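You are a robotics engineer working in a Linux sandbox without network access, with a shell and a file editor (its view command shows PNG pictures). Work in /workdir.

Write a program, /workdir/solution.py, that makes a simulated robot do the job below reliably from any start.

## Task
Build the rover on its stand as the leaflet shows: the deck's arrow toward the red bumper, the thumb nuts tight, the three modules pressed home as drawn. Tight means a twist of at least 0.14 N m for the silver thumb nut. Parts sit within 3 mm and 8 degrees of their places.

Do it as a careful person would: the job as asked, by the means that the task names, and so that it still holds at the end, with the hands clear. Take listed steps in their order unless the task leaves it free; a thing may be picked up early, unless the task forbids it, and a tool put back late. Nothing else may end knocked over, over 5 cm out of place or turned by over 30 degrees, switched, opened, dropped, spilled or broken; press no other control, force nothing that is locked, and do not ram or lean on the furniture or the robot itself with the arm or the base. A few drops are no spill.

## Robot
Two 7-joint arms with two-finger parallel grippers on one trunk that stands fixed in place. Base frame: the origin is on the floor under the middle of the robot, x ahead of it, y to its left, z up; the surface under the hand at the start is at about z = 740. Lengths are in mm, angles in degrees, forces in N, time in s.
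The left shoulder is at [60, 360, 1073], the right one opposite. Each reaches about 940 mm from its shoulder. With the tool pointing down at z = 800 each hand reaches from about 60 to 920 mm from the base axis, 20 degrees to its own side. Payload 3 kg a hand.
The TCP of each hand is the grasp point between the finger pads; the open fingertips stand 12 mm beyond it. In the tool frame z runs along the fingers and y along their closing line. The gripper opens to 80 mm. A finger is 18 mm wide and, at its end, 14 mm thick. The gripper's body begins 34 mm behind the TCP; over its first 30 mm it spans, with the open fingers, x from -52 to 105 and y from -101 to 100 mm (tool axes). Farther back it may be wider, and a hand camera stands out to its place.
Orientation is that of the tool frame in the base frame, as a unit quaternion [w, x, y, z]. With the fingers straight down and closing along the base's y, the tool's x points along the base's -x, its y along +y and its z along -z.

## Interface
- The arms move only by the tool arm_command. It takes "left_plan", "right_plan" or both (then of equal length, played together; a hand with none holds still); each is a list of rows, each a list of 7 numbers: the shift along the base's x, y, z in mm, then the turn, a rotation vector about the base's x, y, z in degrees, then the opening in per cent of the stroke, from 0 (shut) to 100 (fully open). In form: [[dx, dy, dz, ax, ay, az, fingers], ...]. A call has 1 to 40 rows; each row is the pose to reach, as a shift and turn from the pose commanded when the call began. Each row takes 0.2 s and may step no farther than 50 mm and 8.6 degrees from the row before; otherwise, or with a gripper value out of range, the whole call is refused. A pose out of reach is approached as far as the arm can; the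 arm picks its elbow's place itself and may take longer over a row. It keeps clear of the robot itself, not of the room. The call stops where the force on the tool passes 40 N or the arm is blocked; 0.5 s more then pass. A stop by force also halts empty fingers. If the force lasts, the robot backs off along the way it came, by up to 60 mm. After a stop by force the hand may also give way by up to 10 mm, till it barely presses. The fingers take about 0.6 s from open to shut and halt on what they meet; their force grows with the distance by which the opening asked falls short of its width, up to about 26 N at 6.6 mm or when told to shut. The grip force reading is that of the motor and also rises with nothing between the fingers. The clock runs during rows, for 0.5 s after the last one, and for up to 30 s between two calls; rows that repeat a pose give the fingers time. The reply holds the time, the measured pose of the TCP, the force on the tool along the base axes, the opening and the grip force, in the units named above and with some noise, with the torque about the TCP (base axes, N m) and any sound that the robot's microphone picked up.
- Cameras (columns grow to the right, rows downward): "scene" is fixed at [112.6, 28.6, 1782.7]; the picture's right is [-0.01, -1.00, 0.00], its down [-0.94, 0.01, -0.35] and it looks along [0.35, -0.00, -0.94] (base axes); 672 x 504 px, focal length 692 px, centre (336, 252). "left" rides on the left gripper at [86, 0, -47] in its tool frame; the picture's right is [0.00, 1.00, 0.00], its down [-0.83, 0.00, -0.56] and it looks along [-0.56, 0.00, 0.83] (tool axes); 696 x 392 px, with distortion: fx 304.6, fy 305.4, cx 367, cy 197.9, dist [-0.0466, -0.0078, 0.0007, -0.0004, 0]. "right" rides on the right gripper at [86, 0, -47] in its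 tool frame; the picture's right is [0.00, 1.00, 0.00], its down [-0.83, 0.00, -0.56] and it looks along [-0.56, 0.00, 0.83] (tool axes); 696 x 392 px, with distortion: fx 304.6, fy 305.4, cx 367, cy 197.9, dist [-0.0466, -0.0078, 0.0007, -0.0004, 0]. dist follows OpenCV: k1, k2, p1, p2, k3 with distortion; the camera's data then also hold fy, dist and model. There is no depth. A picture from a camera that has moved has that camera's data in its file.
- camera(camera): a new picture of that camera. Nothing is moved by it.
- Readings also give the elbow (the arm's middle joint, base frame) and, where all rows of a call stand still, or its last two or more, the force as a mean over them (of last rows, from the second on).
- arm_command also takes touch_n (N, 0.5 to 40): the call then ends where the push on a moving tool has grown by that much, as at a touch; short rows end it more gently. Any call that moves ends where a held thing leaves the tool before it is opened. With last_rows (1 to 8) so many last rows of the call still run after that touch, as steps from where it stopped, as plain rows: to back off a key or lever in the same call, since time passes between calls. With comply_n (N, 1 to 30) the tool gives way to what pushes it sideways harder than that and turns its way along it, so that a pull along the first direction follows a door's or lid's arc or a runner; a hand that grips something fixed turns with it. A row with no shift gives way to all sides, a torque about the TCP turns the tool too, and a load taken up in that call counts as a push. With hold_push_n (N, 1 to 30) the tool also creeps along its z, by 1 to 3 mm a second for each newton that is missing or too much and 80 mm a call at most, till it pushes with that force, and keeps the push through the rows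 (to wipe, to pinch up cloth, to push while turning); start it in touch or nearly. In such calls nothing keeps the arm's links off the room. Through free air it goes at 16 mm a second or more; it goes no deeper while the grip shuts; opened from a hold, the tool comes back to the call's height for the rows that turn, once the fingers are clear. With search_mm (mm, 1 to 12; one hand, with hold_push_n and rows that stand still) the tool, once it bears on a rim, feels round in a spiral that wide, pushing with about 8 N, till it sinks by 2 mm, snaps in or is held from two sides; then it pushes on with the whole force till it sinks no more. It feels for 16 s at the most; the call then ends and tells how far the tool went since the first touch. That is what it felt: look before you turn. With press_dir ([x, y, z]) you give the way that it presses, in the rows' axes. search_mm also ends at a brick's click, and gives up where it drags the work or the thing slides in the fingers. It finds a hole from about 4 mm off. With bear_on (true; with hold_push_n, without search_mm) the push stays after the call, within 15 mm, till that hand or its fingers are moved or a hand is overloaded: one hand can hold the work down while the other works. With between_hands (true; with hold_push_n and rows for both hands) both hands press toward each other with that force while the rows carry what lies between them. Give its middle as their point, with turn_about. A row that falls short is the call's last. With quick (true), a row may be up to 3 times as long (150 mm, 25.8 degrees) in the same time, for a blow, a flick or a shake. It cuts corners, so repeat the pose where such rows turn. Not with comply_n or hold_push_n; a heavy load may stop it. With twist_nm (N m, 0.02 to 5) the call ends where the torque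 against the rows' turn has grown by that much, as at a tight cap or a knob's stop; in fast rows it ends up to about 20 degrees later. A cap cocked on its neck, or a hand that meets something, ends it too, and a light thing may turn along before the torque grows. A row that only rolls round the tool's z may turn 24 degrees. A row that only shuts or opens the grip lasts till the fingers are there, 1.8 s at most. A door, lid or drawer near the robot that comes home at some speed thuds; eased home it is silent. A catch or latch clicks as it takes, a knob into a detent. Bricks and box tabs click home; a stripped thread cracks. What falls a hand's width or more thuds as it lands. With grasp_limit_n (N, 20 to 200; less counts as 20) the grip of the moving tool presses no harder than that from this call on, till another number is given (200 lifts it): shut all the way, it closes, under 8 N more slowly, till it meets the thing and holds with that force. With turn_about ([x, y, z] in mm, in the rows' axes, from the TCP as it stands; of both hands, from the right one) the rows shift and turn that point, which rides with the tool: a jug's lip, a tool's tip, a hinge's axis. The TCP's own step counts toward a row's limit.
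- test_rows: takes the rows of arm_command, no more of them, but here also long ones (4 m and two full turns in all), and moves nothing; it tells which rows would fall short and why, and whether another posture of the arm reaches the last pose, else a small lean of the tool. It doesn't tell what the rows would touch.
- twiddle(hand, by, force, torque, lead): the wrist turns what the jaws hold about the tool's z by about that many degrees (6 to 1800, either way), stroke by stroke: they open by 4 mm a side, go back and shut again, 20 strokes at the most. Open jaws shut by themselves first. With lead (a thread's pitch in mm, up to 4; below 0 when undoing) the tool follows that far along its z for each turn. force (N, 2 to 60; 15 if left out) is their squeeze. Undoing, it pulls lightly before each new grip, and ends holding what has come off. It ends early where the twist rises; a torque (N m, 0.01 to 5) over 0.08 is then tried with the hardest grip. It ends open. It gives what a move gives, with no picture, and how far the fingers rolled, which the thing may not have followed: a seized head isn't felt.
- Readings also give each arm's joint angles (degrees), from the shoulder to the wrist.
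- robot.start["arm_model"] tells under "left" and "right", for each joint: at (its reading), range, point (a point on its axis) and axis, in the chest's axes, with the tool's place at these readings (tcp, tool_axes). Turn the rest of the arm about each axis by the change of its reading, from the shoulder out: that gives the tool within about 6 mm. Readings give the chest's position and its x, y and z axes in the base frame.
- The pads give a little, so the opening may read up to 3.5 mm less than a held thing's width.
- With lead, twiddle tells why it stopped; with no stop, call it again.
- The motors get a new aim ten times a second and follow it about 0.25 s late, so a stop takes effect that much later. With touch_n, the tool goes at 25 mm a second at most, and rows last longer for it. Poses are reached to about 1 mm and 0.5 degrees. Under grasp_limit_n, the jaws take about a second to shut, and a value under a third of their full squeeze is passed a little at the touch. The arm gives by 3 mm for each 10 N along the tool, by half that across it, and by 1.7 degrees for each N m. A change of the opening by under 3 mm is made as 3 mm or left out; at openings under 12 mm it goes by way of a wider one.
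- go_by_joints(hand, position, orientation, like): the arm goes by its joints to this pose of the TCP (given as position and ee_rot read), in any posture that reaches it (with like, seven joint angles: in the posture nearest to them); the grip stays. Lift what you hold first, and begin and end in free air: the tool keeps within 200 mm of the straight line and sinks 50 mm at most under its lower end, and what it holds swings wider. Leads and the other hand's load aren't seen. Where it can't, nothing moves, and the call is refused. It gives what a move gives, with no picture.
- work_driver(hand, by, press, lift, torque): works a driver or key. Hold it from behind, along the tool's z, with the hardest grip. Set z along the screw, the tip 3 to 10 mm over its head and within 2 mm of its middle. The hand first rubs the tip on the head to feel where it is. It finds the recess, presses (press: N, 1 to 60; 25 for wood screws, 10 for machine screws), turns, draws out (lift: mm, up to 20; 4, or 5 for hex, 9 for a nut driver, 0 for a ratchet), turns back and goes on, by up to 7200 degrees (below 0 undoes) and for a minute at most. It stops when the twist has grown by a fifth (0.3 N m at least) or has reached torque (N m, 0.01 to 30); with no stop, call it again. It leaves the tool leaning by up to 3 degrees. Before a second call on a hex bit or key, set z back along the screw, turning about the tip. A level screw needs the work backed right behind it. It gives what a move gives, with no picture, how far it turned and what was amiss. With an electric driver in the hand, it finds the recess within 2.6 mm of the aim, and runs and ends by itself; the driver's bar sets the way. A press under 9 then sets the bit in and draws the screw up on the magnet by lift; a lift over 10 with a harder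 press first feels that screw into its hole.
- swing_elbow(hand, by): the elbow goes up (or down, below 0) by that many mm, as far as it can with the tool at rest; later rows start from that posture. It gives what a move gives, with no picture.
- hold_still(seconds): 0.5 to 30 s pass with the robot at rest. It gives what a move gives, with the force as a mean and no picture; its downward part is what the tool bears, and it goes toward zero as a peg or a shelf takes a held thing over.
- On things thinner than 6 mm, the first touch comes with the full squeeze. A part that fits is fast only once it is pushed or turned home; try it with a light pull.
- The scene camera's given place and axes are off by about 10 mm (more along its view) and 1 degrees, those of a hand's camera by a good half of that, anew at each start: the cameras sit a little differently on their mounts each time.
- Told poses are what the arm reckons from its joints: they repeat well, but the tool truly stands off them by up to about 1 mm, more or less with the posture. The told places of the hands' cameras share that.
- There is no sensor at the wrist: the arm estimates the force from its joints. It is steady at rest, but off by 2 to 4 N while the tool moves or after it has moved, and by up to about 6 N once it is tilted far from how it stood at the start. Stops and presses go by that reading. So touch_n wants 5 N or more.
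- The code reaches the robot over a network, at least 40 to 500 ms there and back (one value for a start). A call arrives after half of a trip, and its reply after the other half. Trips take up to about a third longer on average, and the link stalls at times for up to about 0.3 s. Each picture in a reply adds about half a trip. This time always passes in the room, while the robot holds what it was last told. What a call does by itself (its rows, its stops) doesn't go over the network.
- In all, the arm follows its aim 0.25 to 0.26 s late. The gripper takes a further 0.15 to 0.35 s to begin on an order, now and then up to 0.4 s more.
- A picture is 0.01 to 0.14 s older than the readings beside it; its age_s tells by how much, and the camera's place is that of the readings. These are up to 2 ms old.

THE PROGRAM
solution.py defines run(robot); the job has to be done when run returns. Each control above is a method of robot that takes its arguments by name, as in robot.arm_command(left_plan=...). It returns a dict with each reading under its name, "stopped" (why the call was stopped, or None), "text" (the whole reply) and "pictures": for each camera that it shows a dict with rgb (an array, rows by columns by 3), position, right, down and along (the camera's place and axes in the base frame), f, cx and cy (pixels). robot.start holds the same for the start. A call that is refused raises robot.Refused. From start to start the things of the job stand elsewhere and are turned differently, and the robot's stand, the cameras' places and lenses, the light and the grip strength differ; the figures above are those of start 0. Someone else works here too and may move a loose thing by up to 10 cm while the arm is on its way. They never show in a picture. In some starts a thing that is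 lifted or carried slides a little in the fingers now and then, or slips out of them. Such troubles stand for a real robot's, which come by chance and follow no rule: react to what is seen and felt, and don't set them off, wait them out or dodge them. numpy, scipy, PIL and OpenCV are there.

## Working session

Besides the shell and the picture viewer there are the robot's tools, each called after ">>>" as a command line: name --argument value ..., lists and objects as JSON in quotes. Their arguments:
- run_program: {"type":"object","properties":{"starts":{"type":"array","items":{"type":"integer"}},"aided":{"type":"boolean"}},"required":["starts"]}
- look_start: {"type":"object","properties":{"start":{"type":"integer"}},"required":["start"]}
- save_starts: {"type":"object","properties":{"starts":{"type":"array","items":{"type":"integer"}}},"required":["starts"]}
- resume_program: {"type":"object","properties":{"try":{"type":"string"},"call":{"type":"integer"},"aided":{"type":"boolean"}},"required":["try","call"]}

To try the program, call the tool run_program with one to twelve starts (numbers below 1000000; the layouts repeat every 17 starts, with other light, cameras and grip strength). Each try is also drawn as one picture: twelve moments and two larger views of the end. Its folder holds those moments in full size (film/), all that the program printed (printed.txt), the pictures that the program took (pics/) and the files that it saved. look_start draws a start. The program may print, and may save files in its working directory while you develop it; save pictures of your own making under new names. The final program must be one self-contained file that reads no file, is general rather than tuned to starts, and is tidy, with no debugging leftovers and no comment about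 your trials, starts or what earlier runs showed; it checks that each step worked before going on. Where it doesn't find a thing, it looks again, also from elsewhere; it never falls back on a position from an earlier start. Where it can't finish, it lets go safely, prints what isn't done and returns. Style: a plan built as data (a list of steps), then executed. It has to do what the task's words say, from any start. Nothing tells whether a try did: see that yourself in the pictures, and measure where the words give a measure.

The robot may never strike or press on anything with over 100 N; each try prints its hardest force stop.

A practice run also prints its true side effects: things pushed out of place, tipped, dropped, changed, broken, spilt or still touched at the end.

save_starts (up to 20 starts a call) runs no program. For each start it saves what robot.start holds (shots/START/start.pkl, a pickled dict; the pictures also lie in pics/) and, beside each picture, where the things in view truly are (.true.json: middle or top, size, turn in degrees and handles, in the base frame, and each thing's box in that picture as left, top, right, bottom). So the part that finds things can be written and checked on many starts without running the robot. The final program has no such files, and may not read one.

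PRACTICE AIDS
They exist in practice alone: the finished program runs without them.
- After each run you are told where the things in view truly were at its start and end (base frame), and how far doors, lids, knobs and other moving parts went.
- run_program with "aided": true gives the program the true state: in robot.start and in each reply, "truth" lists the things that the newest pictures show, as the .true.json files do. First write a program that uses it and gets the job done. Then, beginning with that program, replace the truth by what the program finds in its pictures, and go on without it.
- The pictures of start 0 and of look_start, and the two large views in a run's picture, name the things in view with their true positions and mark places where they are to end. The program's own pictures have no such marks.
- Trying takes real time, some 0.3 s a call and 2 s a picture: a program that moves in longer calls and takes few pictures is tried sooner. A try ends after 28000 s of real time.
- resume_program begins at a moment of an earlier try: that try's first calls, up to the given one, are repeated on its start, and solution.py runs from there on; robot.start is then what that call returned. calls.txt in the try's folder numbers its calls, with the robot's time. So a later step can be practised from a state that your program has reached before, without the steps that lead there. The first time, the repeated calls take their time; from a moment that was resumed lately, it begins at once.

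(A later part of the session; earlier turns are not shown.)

```bash
cd /workdir; cat dev/src/h_scene.py dev/src/i_hands.py
```

```text
# ---------------------------------------------------------------- what lies where

class Thing:
    """One part: where and how well it was last seen, how often it was set aside, its seat, and whether it is fast there."""

    def __init__(self, kind, where, sure=1.0):
        self.kind, self.pose, self.sure = kind, where, sure
        self.stopovers, self.seat, self.fast = 0, None, False

    @property
    def body(self):
        return self.kind.shape, self.pose

    @property
    def spot(self):
        return outward(self.pose, self.kind.shape.middle)


class Scene:
    """The fixed bodies on the table, the parts that have been found, and leads: where to look for the others."""

    def __init__(self, surroundings=()):
        self.fixed, self.things, self.leads = [(FIXTURES, np.eye(4)), (RAILS, np.eye(4)), *surroundings], [], []
        self.once_lost, self.shunned, self.reliefs = [], [], {}
        self.ground = Relief(BARE_BENCH.layers, self.shunned).plus(self.fixed)

    def bodies(self, but=None):
        return self.fixed + [thing.body for thing in self.things if thing is not but]

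    def relief(self, but=None):
        bodies = self.bodies(but)[len(self.fixed):]
        key = np.array([where for _, where in bodies]).tobytes()
        if key not in self.reliefs:
            self.reliefs = dict([*self.reliefs.items(), (key, self.ground.plus(bodies))][-2:])
        return self.reliefs[key]

    def loose(self, kind):
        return [thing for thing in self.things if thing.kind is kind and thing.seat is None]

    def seated(self, seat):
        return next((thing for thing in self.things if thing.seat is seat), None)

    def missing(self):
        return [kind for kind in KINDS.values() if sum(thing.kind is kind for thing in self.things) < kind.count]

    def neighbours(self, thing):
        """The loose parts next to one, the nearest first, that haven't been set aside often."""
        gaps = {other: other.kind.shape.distance(inward(other.pose, outward(thing.pose, thing.kind.skin))).min()
                for other in self.things if other is not thing and other.seat is None and other.stopovers < 3}
        return [other for other in sorted(gaps, key=gaps.get) if gaps[other] < 35]

    def obstacles(self, seat):
        """The loose parts that lie on the rover, or where a seat's part is to be."""
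        return [thing for thing in self.things if thing.seat is None and (
            np.all(abs(thing.spot - (0, 0, PLATE_TOP + 100)) < (125, 60, 100))
            or seat.kind.shape.distance(inward(seat.pose, outward(thing.pose, thing.kind.skin))).min() < 3)]

    def lose(self, thing):
        self.things.remove(thing)
        self.once_lost.append(thing)
        self.leads.insert(0, (thing.spot, 130))

    def regain(self, views):
        """Takes back the missing parts that these pictures show, however faintly, where they were lost."""
        for thing in self.once_lost:
            if thing.kind in self.missing() and thing not in self.things and self.distance(thing.spot) > 9:
                finding = confirm(thing.kind, thing.pose, views, self.bodies())
                if finding and plausible(finding):
                    thing.pose, thing.sure = finding.pose, merit(finding)
                    self.things.append(thing)

    def distance(self, spot):
        """How far a spot is from the nearest known part."""
        return min([thing.kind.shape.distance(inward(thing.pose, [spot]))[0] for thing in self.things], default=np.inf)

    def explain(self, spots, views, any_kind=False):
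        """Looks for parts at spots; where a kind then has one too many, its least sure one goes. Gives the spots left."""
        for spot in list(spots):
            if self.missing() and self.distance(spot) > 9:
                kinds = [kind for kind in KINDS.values() if kind in self.missing() or any_kind and self.loose(kind)]
                finding = identify(spot, kinds, views, self.bodies(), self.relief())
                if finding:
                    surplus = finding.kind not in self.missing()
                    self.things.append(Thing(finding.kind, finding.pose, merit(finding)))
                    if surplus:
                        weakest = min(self.loose(finding.kind), key=lambda thing: thing.sure)
                        self.things.remove(weakest)
                        spots = [weakest.spot] + spots
        return [spot for spot in spots if self.distance(spot) > 9]

    def update(self, views, centre=0 * X, radius=1000):
        """Checks the loose parts round a place against new pictures, and looks there for those that are missing."""
        for thing in [thing for thing in self.things if thing.seat is None and length(thing.spot - centre) < radius]:
            finding = confirm(thing.kind, thing.pose, views, self.bodies(thing))
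            if finding and credible(finding):
                thing.pose, thing.sure = finding.pose, merit(finding)
            elif finding:
                self.things.remove(thing)
                self.leads.append((thing.spot, 40))
        spots = self.explain(odd_spots(views, self.bodies(), centre, radius)[:50], views)
        spots = self.explain(self.explain(spots[:5], views, any_kind=True), views)
        self.regain(views)
        self.leads = [(spot, 40) for spot in spots[:3]] + self.leads if self.missing() else []


# ---------------------------------------------------------------- moving, looking, taking and leaving

# Where each hand looks on its own side of the table: x, y, and the camera's yaw and lean.
SURVEY = [(150, -60, -70, 5), (380, -30, -60, 10), (360, -140, 0, 28), (200, -140, 0, 12), (50, -140, 0, 28),
          (20, 0, 80, -12), (180, -130, 90, 10), (330, 20, 100, 10), (370, 90, 160, 28), (210, 90, 180, 16),
          (50, 100, 180, 28), (230, -60, 170, 48)]
NEAR = (150, 190, 240)


def hand_points(arm, tools):
    """Points on the hand and its load, for each tool pose."""
    points = [carried(tools, PALM_SHELL), finger_points(tools, arm.reading("opening"))]
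    return np.concatenate(points + ([carried(tools @ arm.held, arm.load.kind.skin)] if arm.load else []), 1)


class Hands:
    """The two arms at the table, of which one works at a time."""

    def __init__(self, robot):
        self.arms, self.scene, self.working = [Arm(robot, "left"), Arm(robot, "right")], None, None
        self.refused = robot.Refused

    def rest_pose(self, arm):
        return inverse(arm.frame) @ pose((400, 400 * arm.outside, 1200), tool_axes(0))

    def lookout(self, arm, ahead=520, aside=220):
        return inverse(arm.frame) @ pose((ahead, aside * arm.outside, 1120), tool_axes(0, 18))

    def by_turn(self):
        """The arms, the one at work first."""
        return sorted(self.arms, key=lambda arm: arm is not self.working)

    def nearer_arm(self, spot):
        return max(self.arms, key=lambda arm: arm.outside * outward(arm.frame, spot)[1] + 160 * (arm is self.working))

    def retire(self):
        if self.working:
            self.travel(self.working, self.rest_pose(self.working))
        self.working = None

    def travel(self, arm, goal, opening=None):
        """Takes the hand up, across and down to a pose, as low as is clear of everything; the jaws are set aloft."""
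        if arm is not self.working:
            self.retire()
            self.working = arm
        relief, shares = self.scene.relief(arm.load).wider[15], np.linspace(0, 1, 30)[:, None]
        near = abs(arm.posture(goal) - arm.reading("joint angles")).max() < 12
        for rise in range(0, 260, 12):
            level = min(arm.aim[2, 3], goal[2, 3]) + rise
            first, last = (moved(end, max(level - end[2, 3], 0) * Z) for end in (arm.aim, goal))
            if near:
                way = stepped(first, shares * difference(first, last))
            else:
                joints = arm.reading("joint angles") + (arm.posture(first) - arm.posture(arm.aim) + 180) % 360 - 180
                way = inverse(arm.frame) @ arm.linkage.forward(joints + shares * (arm.posture(last) - joints))[0]
            if headroom(relief, hand_points(arm, way)).min() > (6 if near else 24):
                break
        free = apart(arm.aim, first)[0] < 1 or arm.slide(first, 25 if arm.load else 35)
        free = free and (arm.slide(last, 20) if near else arm.cross(last))
        if free and opening is not None:
            arm.set_jaws(opening)
        if not (free and (apart(last, goal)[0] < 1 or arm.slide(goal, 14))):
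            raise Setback(f"the {arm.side} hand was stopped on its way")

    def observe(self, arm, spot, eyes=(), then=None, fars=NEAR, but=None):
        """A picture of a spot from where nothing hides it, and from another side than the given eyes."""
        tools = np.array([arm.viewpoint(spot, far, tool_axes(yaw, lean))
                          for far in fars for yaw in range(0, 360, 15) for lean in (-16, 0, 14, 28)])
        relief, sights = self.scene.relief(but), arm.eyes(tools) - spot
        costs = arm.strain(tools) + length(sights) / 60 + 3 * ramp(angle(sights, Z), 32, 60)
        costs += 20 * ramp(headroom(relief.wider[15], hand_points(arm, tools)), 25, 10)
        for shift in 8 * directions(6) * (1, 1, 0):
            costs += 0.6 * (clearance(relief, spot + shift + np.linspace(0.08, 0.9, 40)[:, None] * sights[:, None]) < 0)
        for eye in eyes:
            costs += 3 * ramp(angle(sights, eye - spot), 50, 10)
        postures = arm.linkage.solve(arm.frame @ tools)[0]
        costs += abs(postures - (arm.reading("joint angles") if then is None else arm.posture(then))).max(1) / 150
        if np.isinf(costs.min()):
            raise Setback(f"the {arm.side} hand can't get a look at the place")
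        self.travel(arm, tools[costs.argmin()])
        return arm.look()

    def look_round(self, spot, count, fars, but=None):
        arm, views = self.nearer_arm(spot), []
        arm.set_jaws(STROKE)
        for _ in range(count):
            views.append(self.observe(arm, spot, [view.eye for view in views], fars=fars, but=but))
        return views

    def sweep(self, arm, turned=0):
        """Pictures of one hand's side of the table."""
        views = []
        for x, y, yaw, lean in SURVEY:
            spot, leans = np.array([-arm.outside * x, y, 15]), lean + np.array([0, -8, 8, -16, 16, -28, 28])
            tools = np.array([arm.viewpoint(spot, 230, tool_axes(90 - arm.outside * yaw + turned + more, tilt))
                              for more in (0, 25, -25) for tilt in leans])
            clear = headroom(self.scene.relief().wider[15], hand_points(arm, tools)) > 25
            for tool in tools[clear & (arm.strain(tools) < 1.5)][:1]:
                self.travel(arm, tool)
                arm.set_jaws(STROKE)
                views.append(arm.look())
        return views

    def refind(self, thing, views):
        """Corrects a part's pose from new pictures; one that isn't there any more is struck off."""
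        kind, others = thing.kind, self.scene.bodies(thing)
        finding = confirm(kind, thing.pose, views, others)
        if not (finding and credible(finding) and finding.share > 0.62):
            finding = identify(thing.spot, [kind], views, others, self.scene.relief(thing)) or finding
        lenient = kind.round or thing in self.scene.once_lost
        if not (finding and (credible(finding) or lenient and plausible(finding))):
            self.scene.lose(thing)
            raise Setback(f"the {kind.name} isn't where it was")
        thing.pose = likest(kind, thing.pose, finding.pose)
        if kind.round and abs(thing.pose[2, 2]) > np.cos(np.radians(7)):
            thing.pose = likest(kind, thing.pose, pose(thing.pose[:3, 3], turn(180 * X * (thing.pose[2, 2] < 0))))

    def take(self, thing, transfer):
        """Looks at a part from two sides, grasps it as planned and lifts it."""
        arm, kind, planned, (_, tool, opening) = transfer.arm, thing.kind, thing.pose, transfer.pick
        ready = backed_off(tool, 50)
        views = [self.observe(arm, thing.spot, [arm.eyes(ready)], ready, but=thing)]
        arm.set_jaws(opening)
        self.travel(arm, ready)
        self.refind(thing, views + [arm.look()])
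        shifts = np.array(list(itertools.product((0, -1, 1, -2, 2), (0, -0.8, 0.8), (0, -0.7, -1.4, -2.1))))
        tools = thing.pose @ inverse(planned) @ tool @ pose(shifts)
        relief = self.scene.relief(thing)
        costs = crowding(relief, tools, opening) + 0.6 * length(shifts)
        mm, degrees = apart(planned, thing.pose)
        if mm > 8 or degrees > 12 or np.isinf(costs.min()):
            raise Setback(f"the {kind.name} lies otherwise than it seemed")
        tool = tools[costs.argmin()]
        self.scene.shunned.append(tool)
        if not (arm.settle(backed_off(tool, 20), 0.7) and arm.settle(tool, 0.5, touch_n=14)):
            raise Setback(f"the fingers met something beside the {kind.name}", thing.spot)
        arm.load = thing
        width = arm.grip()
        arm.held = moved(transfer.held, inward(arm.tool, tools[0, :3, 3]) * (1, 0, 1))
        if not -3.6 < width - transfer.width < 1.5:
            self.let_go(arm, opening)
            raise Setback(f"the jaws missed the {kind.name}", thing.spot)
        out = moved(arm.aim, way_out(kind, thing.pose, tool, width, relief))
        if not arm.play([stepped(arm.aim, share * difference(arm.aim, out)) for share in (0.3, 0.6, 1)]
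                        + [moved(out, rise * Z) for rise in (5, 12, 20)]):
            raise Setback(f"the {kind.name} didn't come up", thing.spot)
        self.scene.shunned.pop()

    def let_go(self, arm, opening):
        """Opens the jaws and draws them back."""
        if arm.load:
            arm.load.pose, arm.load = arm.tool @ arm.held, None
        arm.set_jaws(opening)
        arm.play([backed_off(arm.aim, back) for back in (3, 8, 16, 27, 40, 50)])

    def study_load(self, arm):
        """Takes a picture and corrects from it how the load sits in the fingers."""
        view, kind = arm.look(), arm.load.kind
        if view.opening < 4:
            raise Setback(f"the {kind.name} has slipped out")
        others = [(shape, inverse(view.tool) @ where) for shape, where in self.scene.bodies(arm.load)]
        view.placed(view.told_tool, arm.correction)
        firm = fit(kind.shape, arm.held, [view], others, (0.2, 0.5, 1, 0.4, 0.6, 0.4), (5, 3, 2))
        slid = fit(kind.shape, arm.held, [view], others, (3, 0.5, 3, 3, 10, 0.5), (16, 11, 7, 4, 3, 2))
        deeper = length(slid[0][:3, 3] - view.eye) - length(firm[0][:3, 3] - view.eye)
        arm.held = slid[0] if slid[1] > firm[1] + 0.07 + 0.045 * min(abs(deeper), 4) else firm[0]
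        return view.placed(arm.frame, arm.correction)

    def set_down(self, arm, put):
        """Stands the load on the bench, with the tool about as planned."""
        self.travel(arm, moved(put.tool, 22 * Z))
        self.study_load(arm)
        thing, relief = arm.load, self.scene.relief(arm.load)
        down = min(headroom(relief, outward(arm.aim @ arm.held, thing.kind.skin)) + 0.6,
                   headroom(relief, finger_points(arm.aim[None], put.opening))[0] - 0.5)
        arm.slide(moved(arm.aim, -down * Z), 5, touch_n=12)
        self.let_go(arm, put.opening)
        thing.pose = toppled(thing.kind, thing.pose, relief)

    def set_aside(self, arm):
        """Leaves the load, as it is held now, at a free place or else where it came from."""
        kind, relief = arm.load.kind, self.scene.relief(arm.load)
        stops = [(number, stop) for number, rest in enumerate(kind.steady_rests)
                 for stop in stops_for(kind, rest, arm.tool[:3, 3], relief, 40)]
        dislikes, stops = map(np.array, zip(*stops, (8, arm.load.pose)))
        tools = moved(stops @ inverse(arm.held), np.array([0, 2, 5, 9, 16])[:, None, None] * Z)
        costs = slant(-tools[..., 2, 2]) + np.arange(5)[:, None] ** 1.5 + dislikes
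        reach, = best_reaches(relief, [arm], tools.reshape(1, -1, 4, 4), arm.reading("opening")[None], costs.reshape(1, -1))
        if np.isinf(reach.cost[0]):
            raise Setback(f"there is no place to set the {kind.name} down")
        self.set_down(arm, Reach(*(column[0] for column in reach)))

    def drag(self, thing):
        """Drags a part that no hand can grasp into the open, under the fingertips; tells whether there was a way."""
        way = best_drag(thing.kind, thing.pose, self.scene.relief(thing), self.by_turn())
        if way:
            _, arm, tool, opening, shift = way
            self.travel(arm, backed_off(tool, 50), opening)
            self.scene.shunned.append(tool)
            if arm.settle(moved(tool, 3.5 * Z), 0.7, touch_n=10):
                arm.sink(tool[2, 3] - 2, 1.2)
                arm.slide(moved(arm.aim, shift), 4, touch_n=14)
                thing.pose = moved(thing.pose, shift)
            arm.slide(moved(arm.tool, 4 * Z), 4)
            self.let_go(arm, opening)
        return bool(way)

    def recover(self):
        """After a setback: brings the working hand into free air, with nothing in it."""
        arm = self.working
        if not arm:
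            return
        arm.pause(1.5)
        if arm.load and arm.reading("opening") < 4:
            arm.load.pose = lowered(arm.load.kind, arm.tool @ arm.held, self.scene.relief(arm.load))
            self.scene.lose(arm.load)
            arm.load = None
        if arm.load and apart(arm.tool @ arm.held, arm.load.pose)[0] < 5:
            self.let_go(arm, arm.reading("opening") + 6)
        if headroom(self.scene.relief(arm.load).wider[15], hand_points(arm, arm.tool[None]))[0] < 20:
            arm.slide(moved(arm.tool, 45 * Z) if arm.load else backed_off(arm.tool, 35), 8)
        if arm.load:
            self.study_load(arm)
            self.set_aside(arm)

    def withdraw(self):
        """Leaves whatever is held on the bench, and takes the hands away."""
        for _ in range(3):
            try:
                self.recover()
                return self.retire()
            except (Setback, self.refused) as trouble:
                print(f"take the hands away: {trouble}")
```

```bash
cd /workdir; cat dev/src/f_arm.py dev/src/g_plan.py
```

```text
# ---------------------------------------------------------------- the arms

class Linkage:
    """The kinematics of one arm, for many postures at once."""

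    def __init__(self, start, side):
        model, chest = start["arm_model"][side], pose(start["chest position"], np.transpose(start["chest axes"]))
        self.zero, self.points = np.array(model["at"]), outward(chest, model["point"])
        self.axes = unit(model["axis"]) @ chest[:3, :3].T
        self.tool = tool_pose(start, side)
        self.low, self.high = np.array(model["range"], float).T
        self.low[3], self.low[5], self.high[3] = 27, -26, 176

    def forward(self, joints):
        """Tool poses, wrist places, and how the tools move with each joint (in units of 200 mm and of radians)."""
        axes, at, spins, pivots = np.eye(3)[None], np.zeros((len(joints), 3)), [], []
        for axis, point, change in zip(self.axes, self.points, np.radians(joints - self.zero).T[..., None, None]):
            pivots.append(at + axes @ point)
            cross = np.cross(np.eye(3), axis)
            axes = axes @ (np.eye(3) + np.sin(change) * cross + (1 - np.cos(change)) * (cross @ cross))
            spins.append(axes @ axis)
            at = pivots[-1] - axes @ point
        tools, spins = pose(at, axes) @ self.tool, np.stack(spins, 1)
        sweeps = np.cross(spins, tools[:, None, :3, 3] - np.stack(pivots, 1)) / 200
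        return tools, pivots[5], np.concatenate([sweeps, spins], 2)

    def solve(self, tools):
        """Elbow-up postures for tool poses, their wrist places, and their strain: from 0, infinite out of reach."""
        wrists = tools[:, :3, 3] - 200 * tools[:, :3, 2] - self.points[0]
        bearing = np.degrees(np.arctan2(wrists[:, 1], wrists[:, 0]))
        yaw = np.degrees(np.arctan2(-tools[:, 1, 0] - tools[:, 0, 1], tools[:, 1, 1] - tools[:, 0, 0]))
        way = np.sign(self.axes[0, 2])
        joints = np.tile([0.0, 15, 0, 120, 0, 45, 0], (len(tools), 1))
        joints[:, 0], joints[:, 6] = way * bearing, way * (bearing - yaw)
        ease = np.array([1, 1, 0.05, 1, 1, 1, 1])[:, None]
        for _ in range(10):
            reached, wrists, rates = self.forward(joints)
            miss = difference(reached, tools) / np.repeat([200, np.degrees(1)], 3)
            push = np.linalg.solve(rates.swapaxes(1, 2) @ (ease * rates) + 1e-3 * np.eye(6), miss[..., None])
            change = np.degrees(ease * rates @ push)[..., 0]
            joints += change * np.minimum(1, 25 / (abs(change).max(1, keepdims=True) + 1e-9))
        middle = (self.low[6] + self.high[6]) / 2
        joints[:, 6] = (joints[:, 6] - middle + 180) % 360 + middle - 180
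        room = np.minimum(joints - self.low, self.high - joints).min(1)
        strain = ramp(room, 25, 6) ** 2 + ramp(abs(joints[:, 4]), 45, 130) + ramp(abs(joints[:, 2]), 10, 30)
        fine = (room > 6) & (length(miss) < 0.01) & (abs(joints[:, 4]) < 130) & (abs(joints[:, 2]) < 30)
        return joints, wrists, np.where(fine, strain, np.inf)


def tool_pose(readings, side):
    w, x, y, z = readings[side + "_ee_rot"]
    return pose(readings[side + "_position"], Rotation.from_quat([x, y, z, w]).as_matrix())


def tool_axes(yaw, lean=0):
    """Fingers down; the camera looks toward yaw, and more steeply as lean grows."""
    return turn(yaw * Z) @ turn((180 + lean) * Y)


def backed_off(tools, far):
    return tools @ pose(-far * Z)


class Setback(Exception):
    """Something didn't go as planned and has to be tried anew, after a look round the spot if one is given."""

    def __init__(self, message, spot=None):
        super().__init__(message)
        self.spot = spot


class Arm:
    """One arm with its hand, its camera and what it holds. Its poses are in the frame that it has been given."""

    def __init__(self, robot, side):
        self.robot, self.side, self.outside = robot, side, 1 if side == "left" else -1
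        self.linkage = Linkage(robot.start, side)
        self.reply, self.commanded, self.jaws = robot.start, tool_pose(robot.start, side), STROKE
        self.mount = inverse(self.commanded) @ camera_pose(robot.start["pictures"][side])
        self.frame, self.correction = np.eye(4), np.eye(4)
        self.load, self.held, self.barred, self.snapped = None, np.eye(4), [], False

    def reading(self, name):
        return np.array(self.reply[f"{self.side}_{name}"], float)

    @property
    def tool(self):
        return inverse(self.frame) @ tool_pose(self.reply, self.side)

    @property
    def aim(self):
        return inverse(self.frame) @ self.commanded

    def strain(self, tools):
        """How awkward these tool poses are for this arm; infinite where it can't take them."""
        _, wrists, strain = self.linkage.solve(self.frame @ tools)
        ends = np.array([wrists, (self.frame @ tools)[:, :3, 3]])
        crossing = np.max(-self.outside * ends[..., 1], 0)
        other_arm = length(ends[..., :2] - self.linkage.points[0, :2] * (1, -1)).min(0)
        folded = length(wrists - self.linkage.points[1])
        along, _, high = inward(self.frame, wrists).T
        fine = (crossing < 280) & (high > 165) & (along < WALL - 95) & (other_arm > 235) & (wrists[:, 0] > 120)
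        strain = strain + ramp(crossing, 0, 280) ** 2 + ramp(high, 215, 165) + ramp(other_arm, 300, 235)
        strain += ramp(folded, 280, 220) + ramp(wrists[:, 0], 200, 120)
        for mm, degrees in (apart(refused, tools) for refused in self.barred):
            strain += 6 * ramp(mm, 160, 80) * ramp(degrees, 60, 15)
        return np.where(fine, strain, np.inf)

    def play(self, poses, jaws=None, **guards):
        """Takes the tool through poses, with one opening or one for each; tells whether it went all the way."""
        openings = np.broadcast_to(np.clip(self.jaws if jaws is None else jaws, 0, STROKE), len(poses))
        for first in range(0, len(poses), 40):
            part = self.frame @ np.array(poses[first:first + 40])
            rows = np.c_[difference(self.commanded, part), 100 * openings[first:first + 40] / STROKE]
            self.reply = self.robot.arm_command(**{f"{self.side}_plan": rows.tolist()}, **guards)
            self.commanded, self.jaws = part[-1], rows[-1, 6] * STROKE / 100
            self.snapped |= self.heard("snap")
            if self.reply["stopped"] or "out of reach" in self.reply["text"]:
                self.commanded = tool_pose(self.reply, self.side)
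                return False
        return True

    def slide(self, goal, step=35, **guards):
        """Goes straight to a pose, so many mm a row, and slower at the end."""
        six = difference(self.aim, goal)
        count = int(np.ceil(max(length(six[:3]) / step, length(six[3:]) / 7, 1)))
        shares = np.r_[np.arange(1, count), count - 0.3, count] / count
        return self.play(stepped(self.aim, shares[:, None] * six), **guards)

    def set_jaws(self, opening):
        if abs(opening - self.jaws) > 1:
            self.play([self.aim] * 2, opening)
        return self.reading("opening")

    def grip(self, limit=200):
        self.play([self.aim] * 2, 0, grasp_limit_n=limit)
        return self.reading("opening")

    def heard(self, sound):
        return any(line.startswith("heard") and sound in line for line in self.reply["text"].splitlines())

    def posture(self, goal):
        joints = self.linkage.solve((self.frame @ goal)[None])[0]
        return np.clip(joints[0], self.linkage.low + 2, self.linkage.high - 2)

    def swing(self, goal, like=None):
        """Goes to a pose by the joints, and ends with the elbow up; tells whether the robot found a way."""
        target, like = self.frame @ goal, self.posture(goal) if like is None else like
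        x, y, z, w = Rotation.from_matrix(target[:3, :3]).as_quat().tolist()
        try:
            self.reply = self.robot.go_by_joints(hand=self.side, position=target[:3, 3].tolist(),
                                                 orientation=[w, x, y, z], like=like.tolist())
        except self.robot.Refused:
            return False
        self.commanded = target
        if self.reply["stopped"] or max(apart(self.tool, goal)) > 4:
            self.commanded = tool_pose(self.reply, self.side)
            raise Setback(f"the {self.side} hand was stopped on its way")
        return True

    def cross(self, goal):
        """Swings to a pose, in short hops where the robot finds no long way; a pose that it won't take is barred."""
        if self.swing(goal):
            return True
        postures = np.linspace(self.reading("joint angles"), self.posture(goal), 6)[1:-1]
        for number, (hop, posture) in enumerate(zip(inverse(self.frame) @ self.linkage.forward(postures)[0], postures)):
            if (self.swing(hop, posture) or number < 2 and self.slide(hop, 20)) and self.swing(goal):
                return True
        self.barred.append(goal)
        return False

    def settle(self, goal, within=0.3, **guards):
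        """Creeps to a pose till the tool is measured there; the aim then differs by what the joints stick."""
        free = self.slide(goal, 6, **guards)
        for _ in range(4):
            miss = difference(self.tool, goal)
            if not free or length(self.reading("wrist_force")) > 9 or not within < length(miss[:3] * (1, 1, 0.5)) < 3:
                break
            free = self.play([stepped(self.aim, 0.7 * miss)])
        return free and apart(self.tool, goal)[0] < 2

    def sink(self, lowest, lag=2.6):
        """Lowers the tool to a height, or till it lags behind its aim, as it does by 3 mm for each 10 N."""
        free = self.tool[2, 3] - self.aim[2, 3]
        while self.tool[2, 3] > lowest and self.tool[2, 3] - self.aim[2, 3] < free + lag:
            if not self.slide(moved(self.aim, -np.clip(self.tool[2, 3] - lowest, 1, lag + 0.4) * Z), 3):
                break

    def eyes(self, tools):
        return (tools @ self.mount @ self.correction)[..., :3, 3]

    def viewpoint(self, spot, far, axes):
        """The tool pose, with these axes, from which the camera looks at a spot."""
        camera = self.mount @ self.correction
        return pose(spot - axes @ outward(camera, (0, -0.1 * far, far)), axes)

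    def pause(self, seconds):
        self.reply = self.robot.hold_still(seconds=seconds)

    def look(self):
        self.pause(0.5)
        picture = self.robot.camera(camera=self.side)["pictures"][self.side]
        return View(picture, self.mount, self.reading("opening")).placed(self.frame, self.correction)


# ---------------------------------------------------------------- planning grasps

Reach = namedtuple("Reach", "cost tool opening")
Transfer = namedtuple("Transfer", "cost arm width held pick put")
Drag = namedtuple("Drag", "cost arm tool opening shift")


def shell(shape, step):
    """Points all over a shape, its corners among them."""
    points = []
    for solid in shape.solids:
        ticks = [np.linspace(-1, 1, int(np.ceil(2 * half / step)) + 1) for half in solid.half]
        cube = np.array([p for p in itertools.product(*ticks) if max(map(abs, p[:2])) == 1 or p[2] == 1])
        if solid.axis == 2:
            cube = cube[(cube[:, 2] == 1) | (np.arange(len(cube)) % 5 == 0)]
            cube[:, :2] /= np.maximum(length(cube[:, :2]), 1)[:, None]
        points.append(solid.centre + cube * solid.half)
    points = np.concatenate(points)
    return points[shape.distance(points + 0.1 * Z) > -0.05]


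FINGER_SHELL, PALM_SHELL = shell(FINGER, 4.4), shell(PALM, 9)
FEELERS = np.array([(x, side * y, FINGERTIP) for side in (-1, 1) for x in (-9, 9) for y in (0, 14)]
                   + [(x, y, -34) for x in (-20, 20) for y in (-95, -50, 0, 50, 95)])
FEELER_SIDES = np.repeat([-1, 1, 0], [4, 4, 10])
GAPS = np.array([7, 4.5, 2.5])
# How a transfer may depart from a square grasp: by a turn about the tool's axes with which the jaws come at the part,
# to right it as they shut, and by an angle about their closing line by which they leave it tipped, to right itself.
SKEWS = [np.r_[askew, 0] for askew in (0 * Z, 13 * Z, -13 * Z, 12 * X, -12 * X, 25 * Z, -25 * Z)]
ODD_SKEWS = [np.array([x, y, z, 0]) for z in (0, -6, 6, -19, 19, -33, 33) for x in (0, -9, 9) for y in (-2.5, 2.5)]
DISC = np.array([r * turn(a) @ X for r in np.linspace(0, 1, 6) for a in ROUND])
HOPELESS = 10.0


def finger_points(tools, openings):
    openings = np.broadcast_to(openings, len(tools))[:, None]
    return np.concatenate([carried(tools @ finger, FINGER_SHELL) for finger in finger_poses(openings)], 1)


def headroom(relief, points):
    return (points[..., 2] - relief.at(points)).min(-1)


def clearance(relief, points):
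    """Like headroom, but points may also pass under an overhang."""
    high = points[..., 2]
    under = np.minimum(high - relief.at(points, 1), -relief.at(points, 2) - high)
    return np.maximum(high - relief.at(points), under).min(-1)


def crowding(relief, tools, openings):
    """How tight these poses are for the hand: 0 with room all round, infinite where it would touch."""
    costs, palm = np.full(len(tools), np.inf), carried(tools, PALM_SHELL)
    free = (headroom(relief.wider[4], palm) > 2) & (palm[..., 0].max(1) < WALL - 30)
    palm, fingers = palm[free], finger_points(tools[free], np.broadcast_to(openings, len(tools))[free])
    low = clearance(relief.wider[1], fingers)
    costs[free] = (np.where(low > 1.2, 0.4 * ramp(low, 3, 1.2), np.inf)
                   + 1.2 * (clearance(relief.wider[2], fingers) < 1) + 0.5 * (clearance(relief.wider[4], fingers) < 1)
                   + 1.0 * (headroom(relief.wider[6], palm) < 3) + 0.5 * ramp(headroom(relief.wider[10], palm), 10, 2))
    for failed in relief.shunned:
        parallel = abs(np.sum(tools[:, :3, :3] * failed[:3, :3], 1)).min(1) > np.cos(np.radians(20))
        costs += 1.5 * parallel * (length(tools[:, :3, 3] - failed[:3, 3]) < 12)
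    return costs


def slant(downward):
    """The cost of a tool that doesn't point straight down, from the downward part of its axis."""
    degrees = np.degrees(np.arccos(np.clip(downward, -1, 1)))
    return np.where(degrees < 70, (degrees / 45) ** 2 + 3 * ramp(degrees, 50, 70), np.inf)


def best_reaches(relief, arms, tools, widths, costs, gaps=GAPS):
    """For each arm and each row of alternative tool poses: the best of them, and how far the jaws can open there."""
    live = np.isfinite(costs)
    choices = np.minimum(widths[np.nonzero(live)[0]] + 2 * gaps[:, None], STROKE)
    tight = np.array([extra + crowding(relief, tools[live], choice) for choice, extra in zip(choices, (0, 0.15, 0.6))])
    openings, total = np.zeros(costs.shape), costs.copy()
    openings[live], total[live] = tight.argmin(0).choose(choices), costs[live] + tight.min(0)
    for back in (12, 28, 50):
        live = np.isfinite(total)
        total[live] += 0.3 * crowding(relief, backed_off(tools[live], back), openings[live])
    live, reaches = np.isfinite(total), []
    for arm in arms:
        mine = total.copy()
        if live.any():
            mine[live] += np.maximum(arm.strain(tools[live]), arm.strain(moved(backed_off(tools[live], 50), 60 * Z)))
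        best = np.arange(len(tools)), mine.argmin(1)
        reaches.append(Reach(mine[best], tools[best], openings[best]))
    return reaches


def rough_costs(grasps, poses, relief):
    """For each grasp and each pose of the part: the cost of the tool's slant, infinite where the hand plainly collides."""
    costs = slant(-grasps.tools[:, :3, 2] @ poses[:, 2, :3].T)
    spread = np.minimum(grasps.widths / 2 + GAPS[-1], STROKE / 2)[:, None, None] * FEELER_SIDES[:, None] * Y
    feelers = (FEELERS + spread) @ grasps.tools[:, :3, :3].swapaxes(1, 2) + grasps.tools[:, None, :3, 3]
    for column, where in zip(costs.T, poses):
        live = np.flatnonzero(np.isfinite(column))
        column[live[clearance(relief.wider[1], outward(where, feelers[live])) < 1.2]] = np.inf
    return costs


def search_transfer(kind, start, goals, relief, arms, askew, enough):
    """The best transfer with this skew that costs less than enough."""
    def skewed(grasps):
        slope = np.radians(length(askew[::2]))
        return grasps._replace(tools=grasps.tools @ pose(axes=turn(askew[:3])),
                               widths=grasps.widths / np.cos(slope) + 18 * np.tan(slope))

    def tipped(grasps):
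        middles = np.einsum("nji,nj->ni", grasps.tools[:, :3, :3], kind.shape.middle - grasps.tools[:, :3, 3])
        return grasps._replace(tools=grasps.tools @ pose(middles, turn(askew[3] * Y)) @ pose(-middles))

    starts = start @ kind.alike
    ends = np.concatenate([goal @ kind.alike[:len(ROUND)] for _, goal in goals])
    picks = rough_costs(skewed(kind.grasps), starts, relief)
    picks += 3 * (kind.grasps.tools[:, :3, 1] @ starts[:, 2, :3].T) ** 2 * kind.round
    live = np.isfinite(picks.min(1)) & (skewed(kind.grasps).widths < STROKE - 5)
    grasps, picks = Grasps(*(column[live] for column in kind.grasps)), picks[live]
    puts = 1.3 * rough_costs(tipped(grasps), ends, relief)
    puts += np.repeat([cost for cost, _ in goals], len(ends) // len(goals))
    bounds, best = grasps.costs + picks.min(1) + puts.min(1), None
    order = np.lexsort((bounds, grasps.families))
    ranks = np.arange(len(order)) - np.searchsorted(grasps.families[order], grasps.families[order])
    order = order[np.isin(ranks, (0, 1, 3, 7, 15, 31))]
    order, batch = order[np.argsort(bounds[order])], max(12, 400 // len(ends))
    for number in range(8):
        chosen, order = order[:batch * 2 ** number:2 ** number], order[batch * 2 ** number:]
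        chosen = chosen[bounds[chosen] + skew_cost(askew) < enough - 0.15]
        if not len(chosen):
            break
        some = Grasps(*(column[chosen] for column in grasps))
        taking = best_reaches(relief, arms, starts @ skewed(some).tools[:, None], skewed(some).widths, picks[chosen])
        hopeless = np.where(np.isfinite(np.min([reach.cost for reach in taking], 0)), 0, np.inf)
        leaving = best_reaches(relief, arms, ends @ tipped(some).tools[:, None], some.widths,
                               puts[chosen] + hopeless[:, None])
        for arm, pick, put in zip(arms, taking, leaving):
            costs = some.costs + pick.cost + put.cost + skew_cost(askew) + 0.15 * arms.index(arm)
            k = costs.argmin()
            if costs[k] < enough:
                enough = costs[k]
                best = Transfer(costs[k], arm, some.widths[k], inverse(some.tools[k]),
                                *(Reach(*(column[k] for column in reach)) for reach in (pick, put)))
    return best


def skew_cost(askew):
    return abs(askew) @ (0.16, 0.1, 0.1, 0.03)


def best_transfer(kind, start, goals, relief, arms, enough=HOPELESS, skews=SKEWS):
    """The best way for one hand to take a part from a pose to one of the goals, each a cost with a pose."""
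    best = None
    for askew in skews:
        if skew_cost(askew) + 1 < enough:
            best = search_transfer(kind, start, goals, relief, arms, askew, enough) or best
            enough = best.cost if best else enough
    return best


def lowered(kind, where, relief):
    """A part's pose once it has come straight down onto what is under it."""
    return moved(where, -headroom(relief, outward(where, kind.skin)) * Z)


def tipping_angle(kind, rest):
    """How far an evenly built part can be tipped from a rest and still falls back onto it; 0 for other parts."""
    degrees = np.arange(0, 90, 3)
    ups = turn(np.array(ROUND))[:, None] @ turn(np.outer(degrees, X)) @ Z @ turn_onto(Z, rest).T
    heights = np.max(ups @ (kind.shape.middle - kind.skin).T, -1)
    rising = heights.max(1) > heights[:, 0] + 0.5
    return degrees[heights[rising].argmax(1)].min() if len(kind.alike) > 1 else 0


def toppled(kind, where, relief):
    """A part's pose once it has come down onto the nearest of its steady sides."""
    ups = np.concatenate(kind.steady_rests @ (where @ kind.alike)[:, :3, :3].swapaxes(1, 2))
    axes = turn_onto(ups[ups[:, 2].argmax()], Z) @ where[:3, :3]
    return lowered(kind, pose(outward(where, kind.shape.middle) - axes @ kind.shape.middle, axes), relief)


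def free_places(kind, relief):
    """Level places on the mat or the blocks where a part can be set down: those with the most room round them."""
    mat = [(x, y, MAT_TOP) for x in range(-340, 341, 10) for y in range(-175, 40, 10) if y < -125 or abs(x) > 210]
    places = np.array(mat + [(x, y, MAT_TOP + 22) for x, y in BLOCKS if kind.shape.radius < 32], float)
    level = relief.at(places[:, None] + 12 * DISC).min(1) > places[:, 2] - 1
    level &= BARE_BENCH.at(places[:, None] + 0.8 * (kind.shape.radius + 8) * DISC).min(1) > MAT_TOP - 1
    for room in (45, 30, 20, 10, 0, -6):
        free = level & (relief.wider[6].at(places[:, None] + (kind.shape.radius + room) * DISC).max(1) < places[:, 2] + 1)
        if free.sum() > 15:
            break
    return places[free]


def stops_for(kind, rest, near, relief, count):
    """Poses, turned every way, in which a part can be set down with one side up."""
    places = free_places(kind, relief)
    nearness = np.exp(-length(places - near) / 120)
    for yaw in RANDOM.uniform(0, 360) + 137.5 * np.arange(count if len(places) else 0):
        axes = turn(yaw * Z) @ turn_onto(rest, Z)
        yield lowered(kind, pose(RANDOM.choice(places, p=nearness / nearness.sum()) - axes @ kind.shape.middle, axes), relief)


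def best_stopover(kind, start, goals, relief, arms, later):
    """The best way to set a part down so that a new grasp takes it to its goal, or at least nearer to upright.

    later is the relief as it will be when the part is taken up again.
    """
    aloft, options = [(0, moved(start, 100 * Z))], []
    for skews in (SKEWS, ODD_SKEWS):
        skews = [askew for askew in skews if search_transfer(kind, start, aloft, relief, arms, askew, HOPELESS + 5)]
        if skews:
            break
    for rest in kind.steady_rests if skews else ():
        stops = []
        for stop in stops_for(kind, rest, start[:3, 3], later, 14):
            onward = best_transfer(kind, stop, goals, later, arms, 7, SKEWS[:1])
            stops.append((1.5 * onward.cost if onward else 12 + angle(rest, Z) / 20, stop))
            if sum(cost < 12 for cost, _ in stops) > 5:
                break
        tips = [skews[0] + (0, 0, 0, tip) for tip in (-10, 10, -25, 25, -40, 40) if abs(tip) < 0.65 * tipping_angle(kind, rest)]
        enough = HOPELESS + 5 + min((cost for cost, _ in stops), default=0)
        first = stops and best_transfer(kind, start, stops, relief, arms, enough, skews[:7] + tips)
        options += [first] if first else []
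        if first and first.cost < 12:
            break
    return min(options, key=lambda option: option.cost, default=None)


def way_out(kind, where, tool, width, relief):
    """The least shift that brings a grasped part and the fingers out from under whatever hangs over them."""
    shifts = 3 * Z + np.array([[far * turn(a) @ X for far in (0, 3, 6, 10, 15, 21, 28, 36, 45)] for a in ROUND])
    points, tools = carried(moved(where, shifts.reshape(-1, 3)), kind.skin), moved(tool, shifts.reshape(-1, 3))
    covered = np.maximum(np.mean(points[..., 2] < relief.wider[1].at(points), 1), 0.01)
    covered += 0.3 * (headroom(relief.wider[1], finger_points(tools, width)) < 0)
    sunken = -clearance(relief, points)
    blocked = np.isinf(crowding(relief, tools, width)) | (sunken > max(sunken[0], 0) + 1)
    costs = covered + 0.002 * length(shifts).ravel() + np.cumsum(blocked.reshape(shifts.shape[:2]), 1).ravel()
    return shifts.reshape(-1, 3)[costs.argmin()]


def drag_targets(kind, where, relief, arms):
    """Shifts of a part along rays, and their costs: how far each leaves it from where it can well be grasped."""
    spot = outward(where, kind.shape.middle)
    shifts = np.array([[far * turn(a) @ X for far in range(0, 91, 10)] for a in ROUND])
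    sunken = -clearance(relief, outward(where, kind.skin) + shifts[..., None, :])
    brink = (BARE_BENCH.at(spot + shifts - 20 * Y) < -1) & (shifts[..., 1] < -1)
    free = np.cumsum((sunken > max(sunken[0, 0], 0) + 1.5) | brink, 1) == 0
    costs = 20 + np.mean(np.maximum(relief.at((spot + shifts)[..., None, :] + 60 * DISC), 0), -1)
    for shift in shifts[:, 3::3][free[:, 3::3]]:
        there = moved(where, shift)
        transfer = best_transfer(kind, there, [(0, moved(there, 100 * Z))], relief, arms, skews=SKEWS[:1])
        if transfer:
            costs = np.minimum(costs, transfer.cost + length(shifts - shift) / 6)
    return shifts, np.where(free, costs + length(shifts) / 25, np.inf)


def best_drag(kind, where, relief, arms):
    """How the fingertips can drag a part by its top toward where it can be grasped; one that rolls, they cradle."""
    spot, rolls = outward(where, kind.shape.middle), kind.round and abs(where[2, 2]) < 0.3
    opening = 1.4 * kind.shape.high[0] * rolls
    axes = np.array([tool_axes(yaw, lean) for yaw in range(0, 360, 10) for lean in (-6, -3, 0, 15, 30, 38, 45)])
    axes = axes[rolls * abs(axes[:, :, 1] @ where[:3, 2]) < 0.3]
    offsets = np.array([(x, y, -FINGERTIP) for x in (2, 8) for y in ((0,) if rolls else (0, -11, 11))])
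    tools = np.concatenate(pose(spot, axes) @ pose(offsets)[:, None])
    gaps = headroom(BARE_BENCH.plus([(kind.shape, where)]), finger_points(tools, opening))
    tools = moved(tools, -np.outer(gaps + 0.5, Z))
    costs = slant(-tools[:, 2, 2]) + np.repeat(length(offsets[:, :2]) / 20, len(axes))
    reaches = best_reaches(relief, arms, tools[:, None], np.full(len(tools), opening), costs[:, None], 0 * GAPS[:1])
    costs = np.array([reach.cost for reach in reaches])
    shifts, worth = drag_targets(kind, where, relief, arms)
    options = []
    for which, k in np.transpose(np.unravel_index(np.argsort(costs, axis=None)[:30], costs.shape)):
        tight = crowding(relief, moved(tools[k], shifts.reshape(-1, 3)), opening).reshape(worth.shape)
        total = (costs[which, k] + np.maximum.accumulate(tight, 1) + worth)[:, 1:]
        options.append(Drag(total.min(), arms[which], tools[k], opening, shifts[:, 1:].reshape(-1, 3)[total.argmin()]))
    return min((drag for drag in options if np.isfinite(drag.cost)), key=lambda drag: drag.cost, default=None)
```

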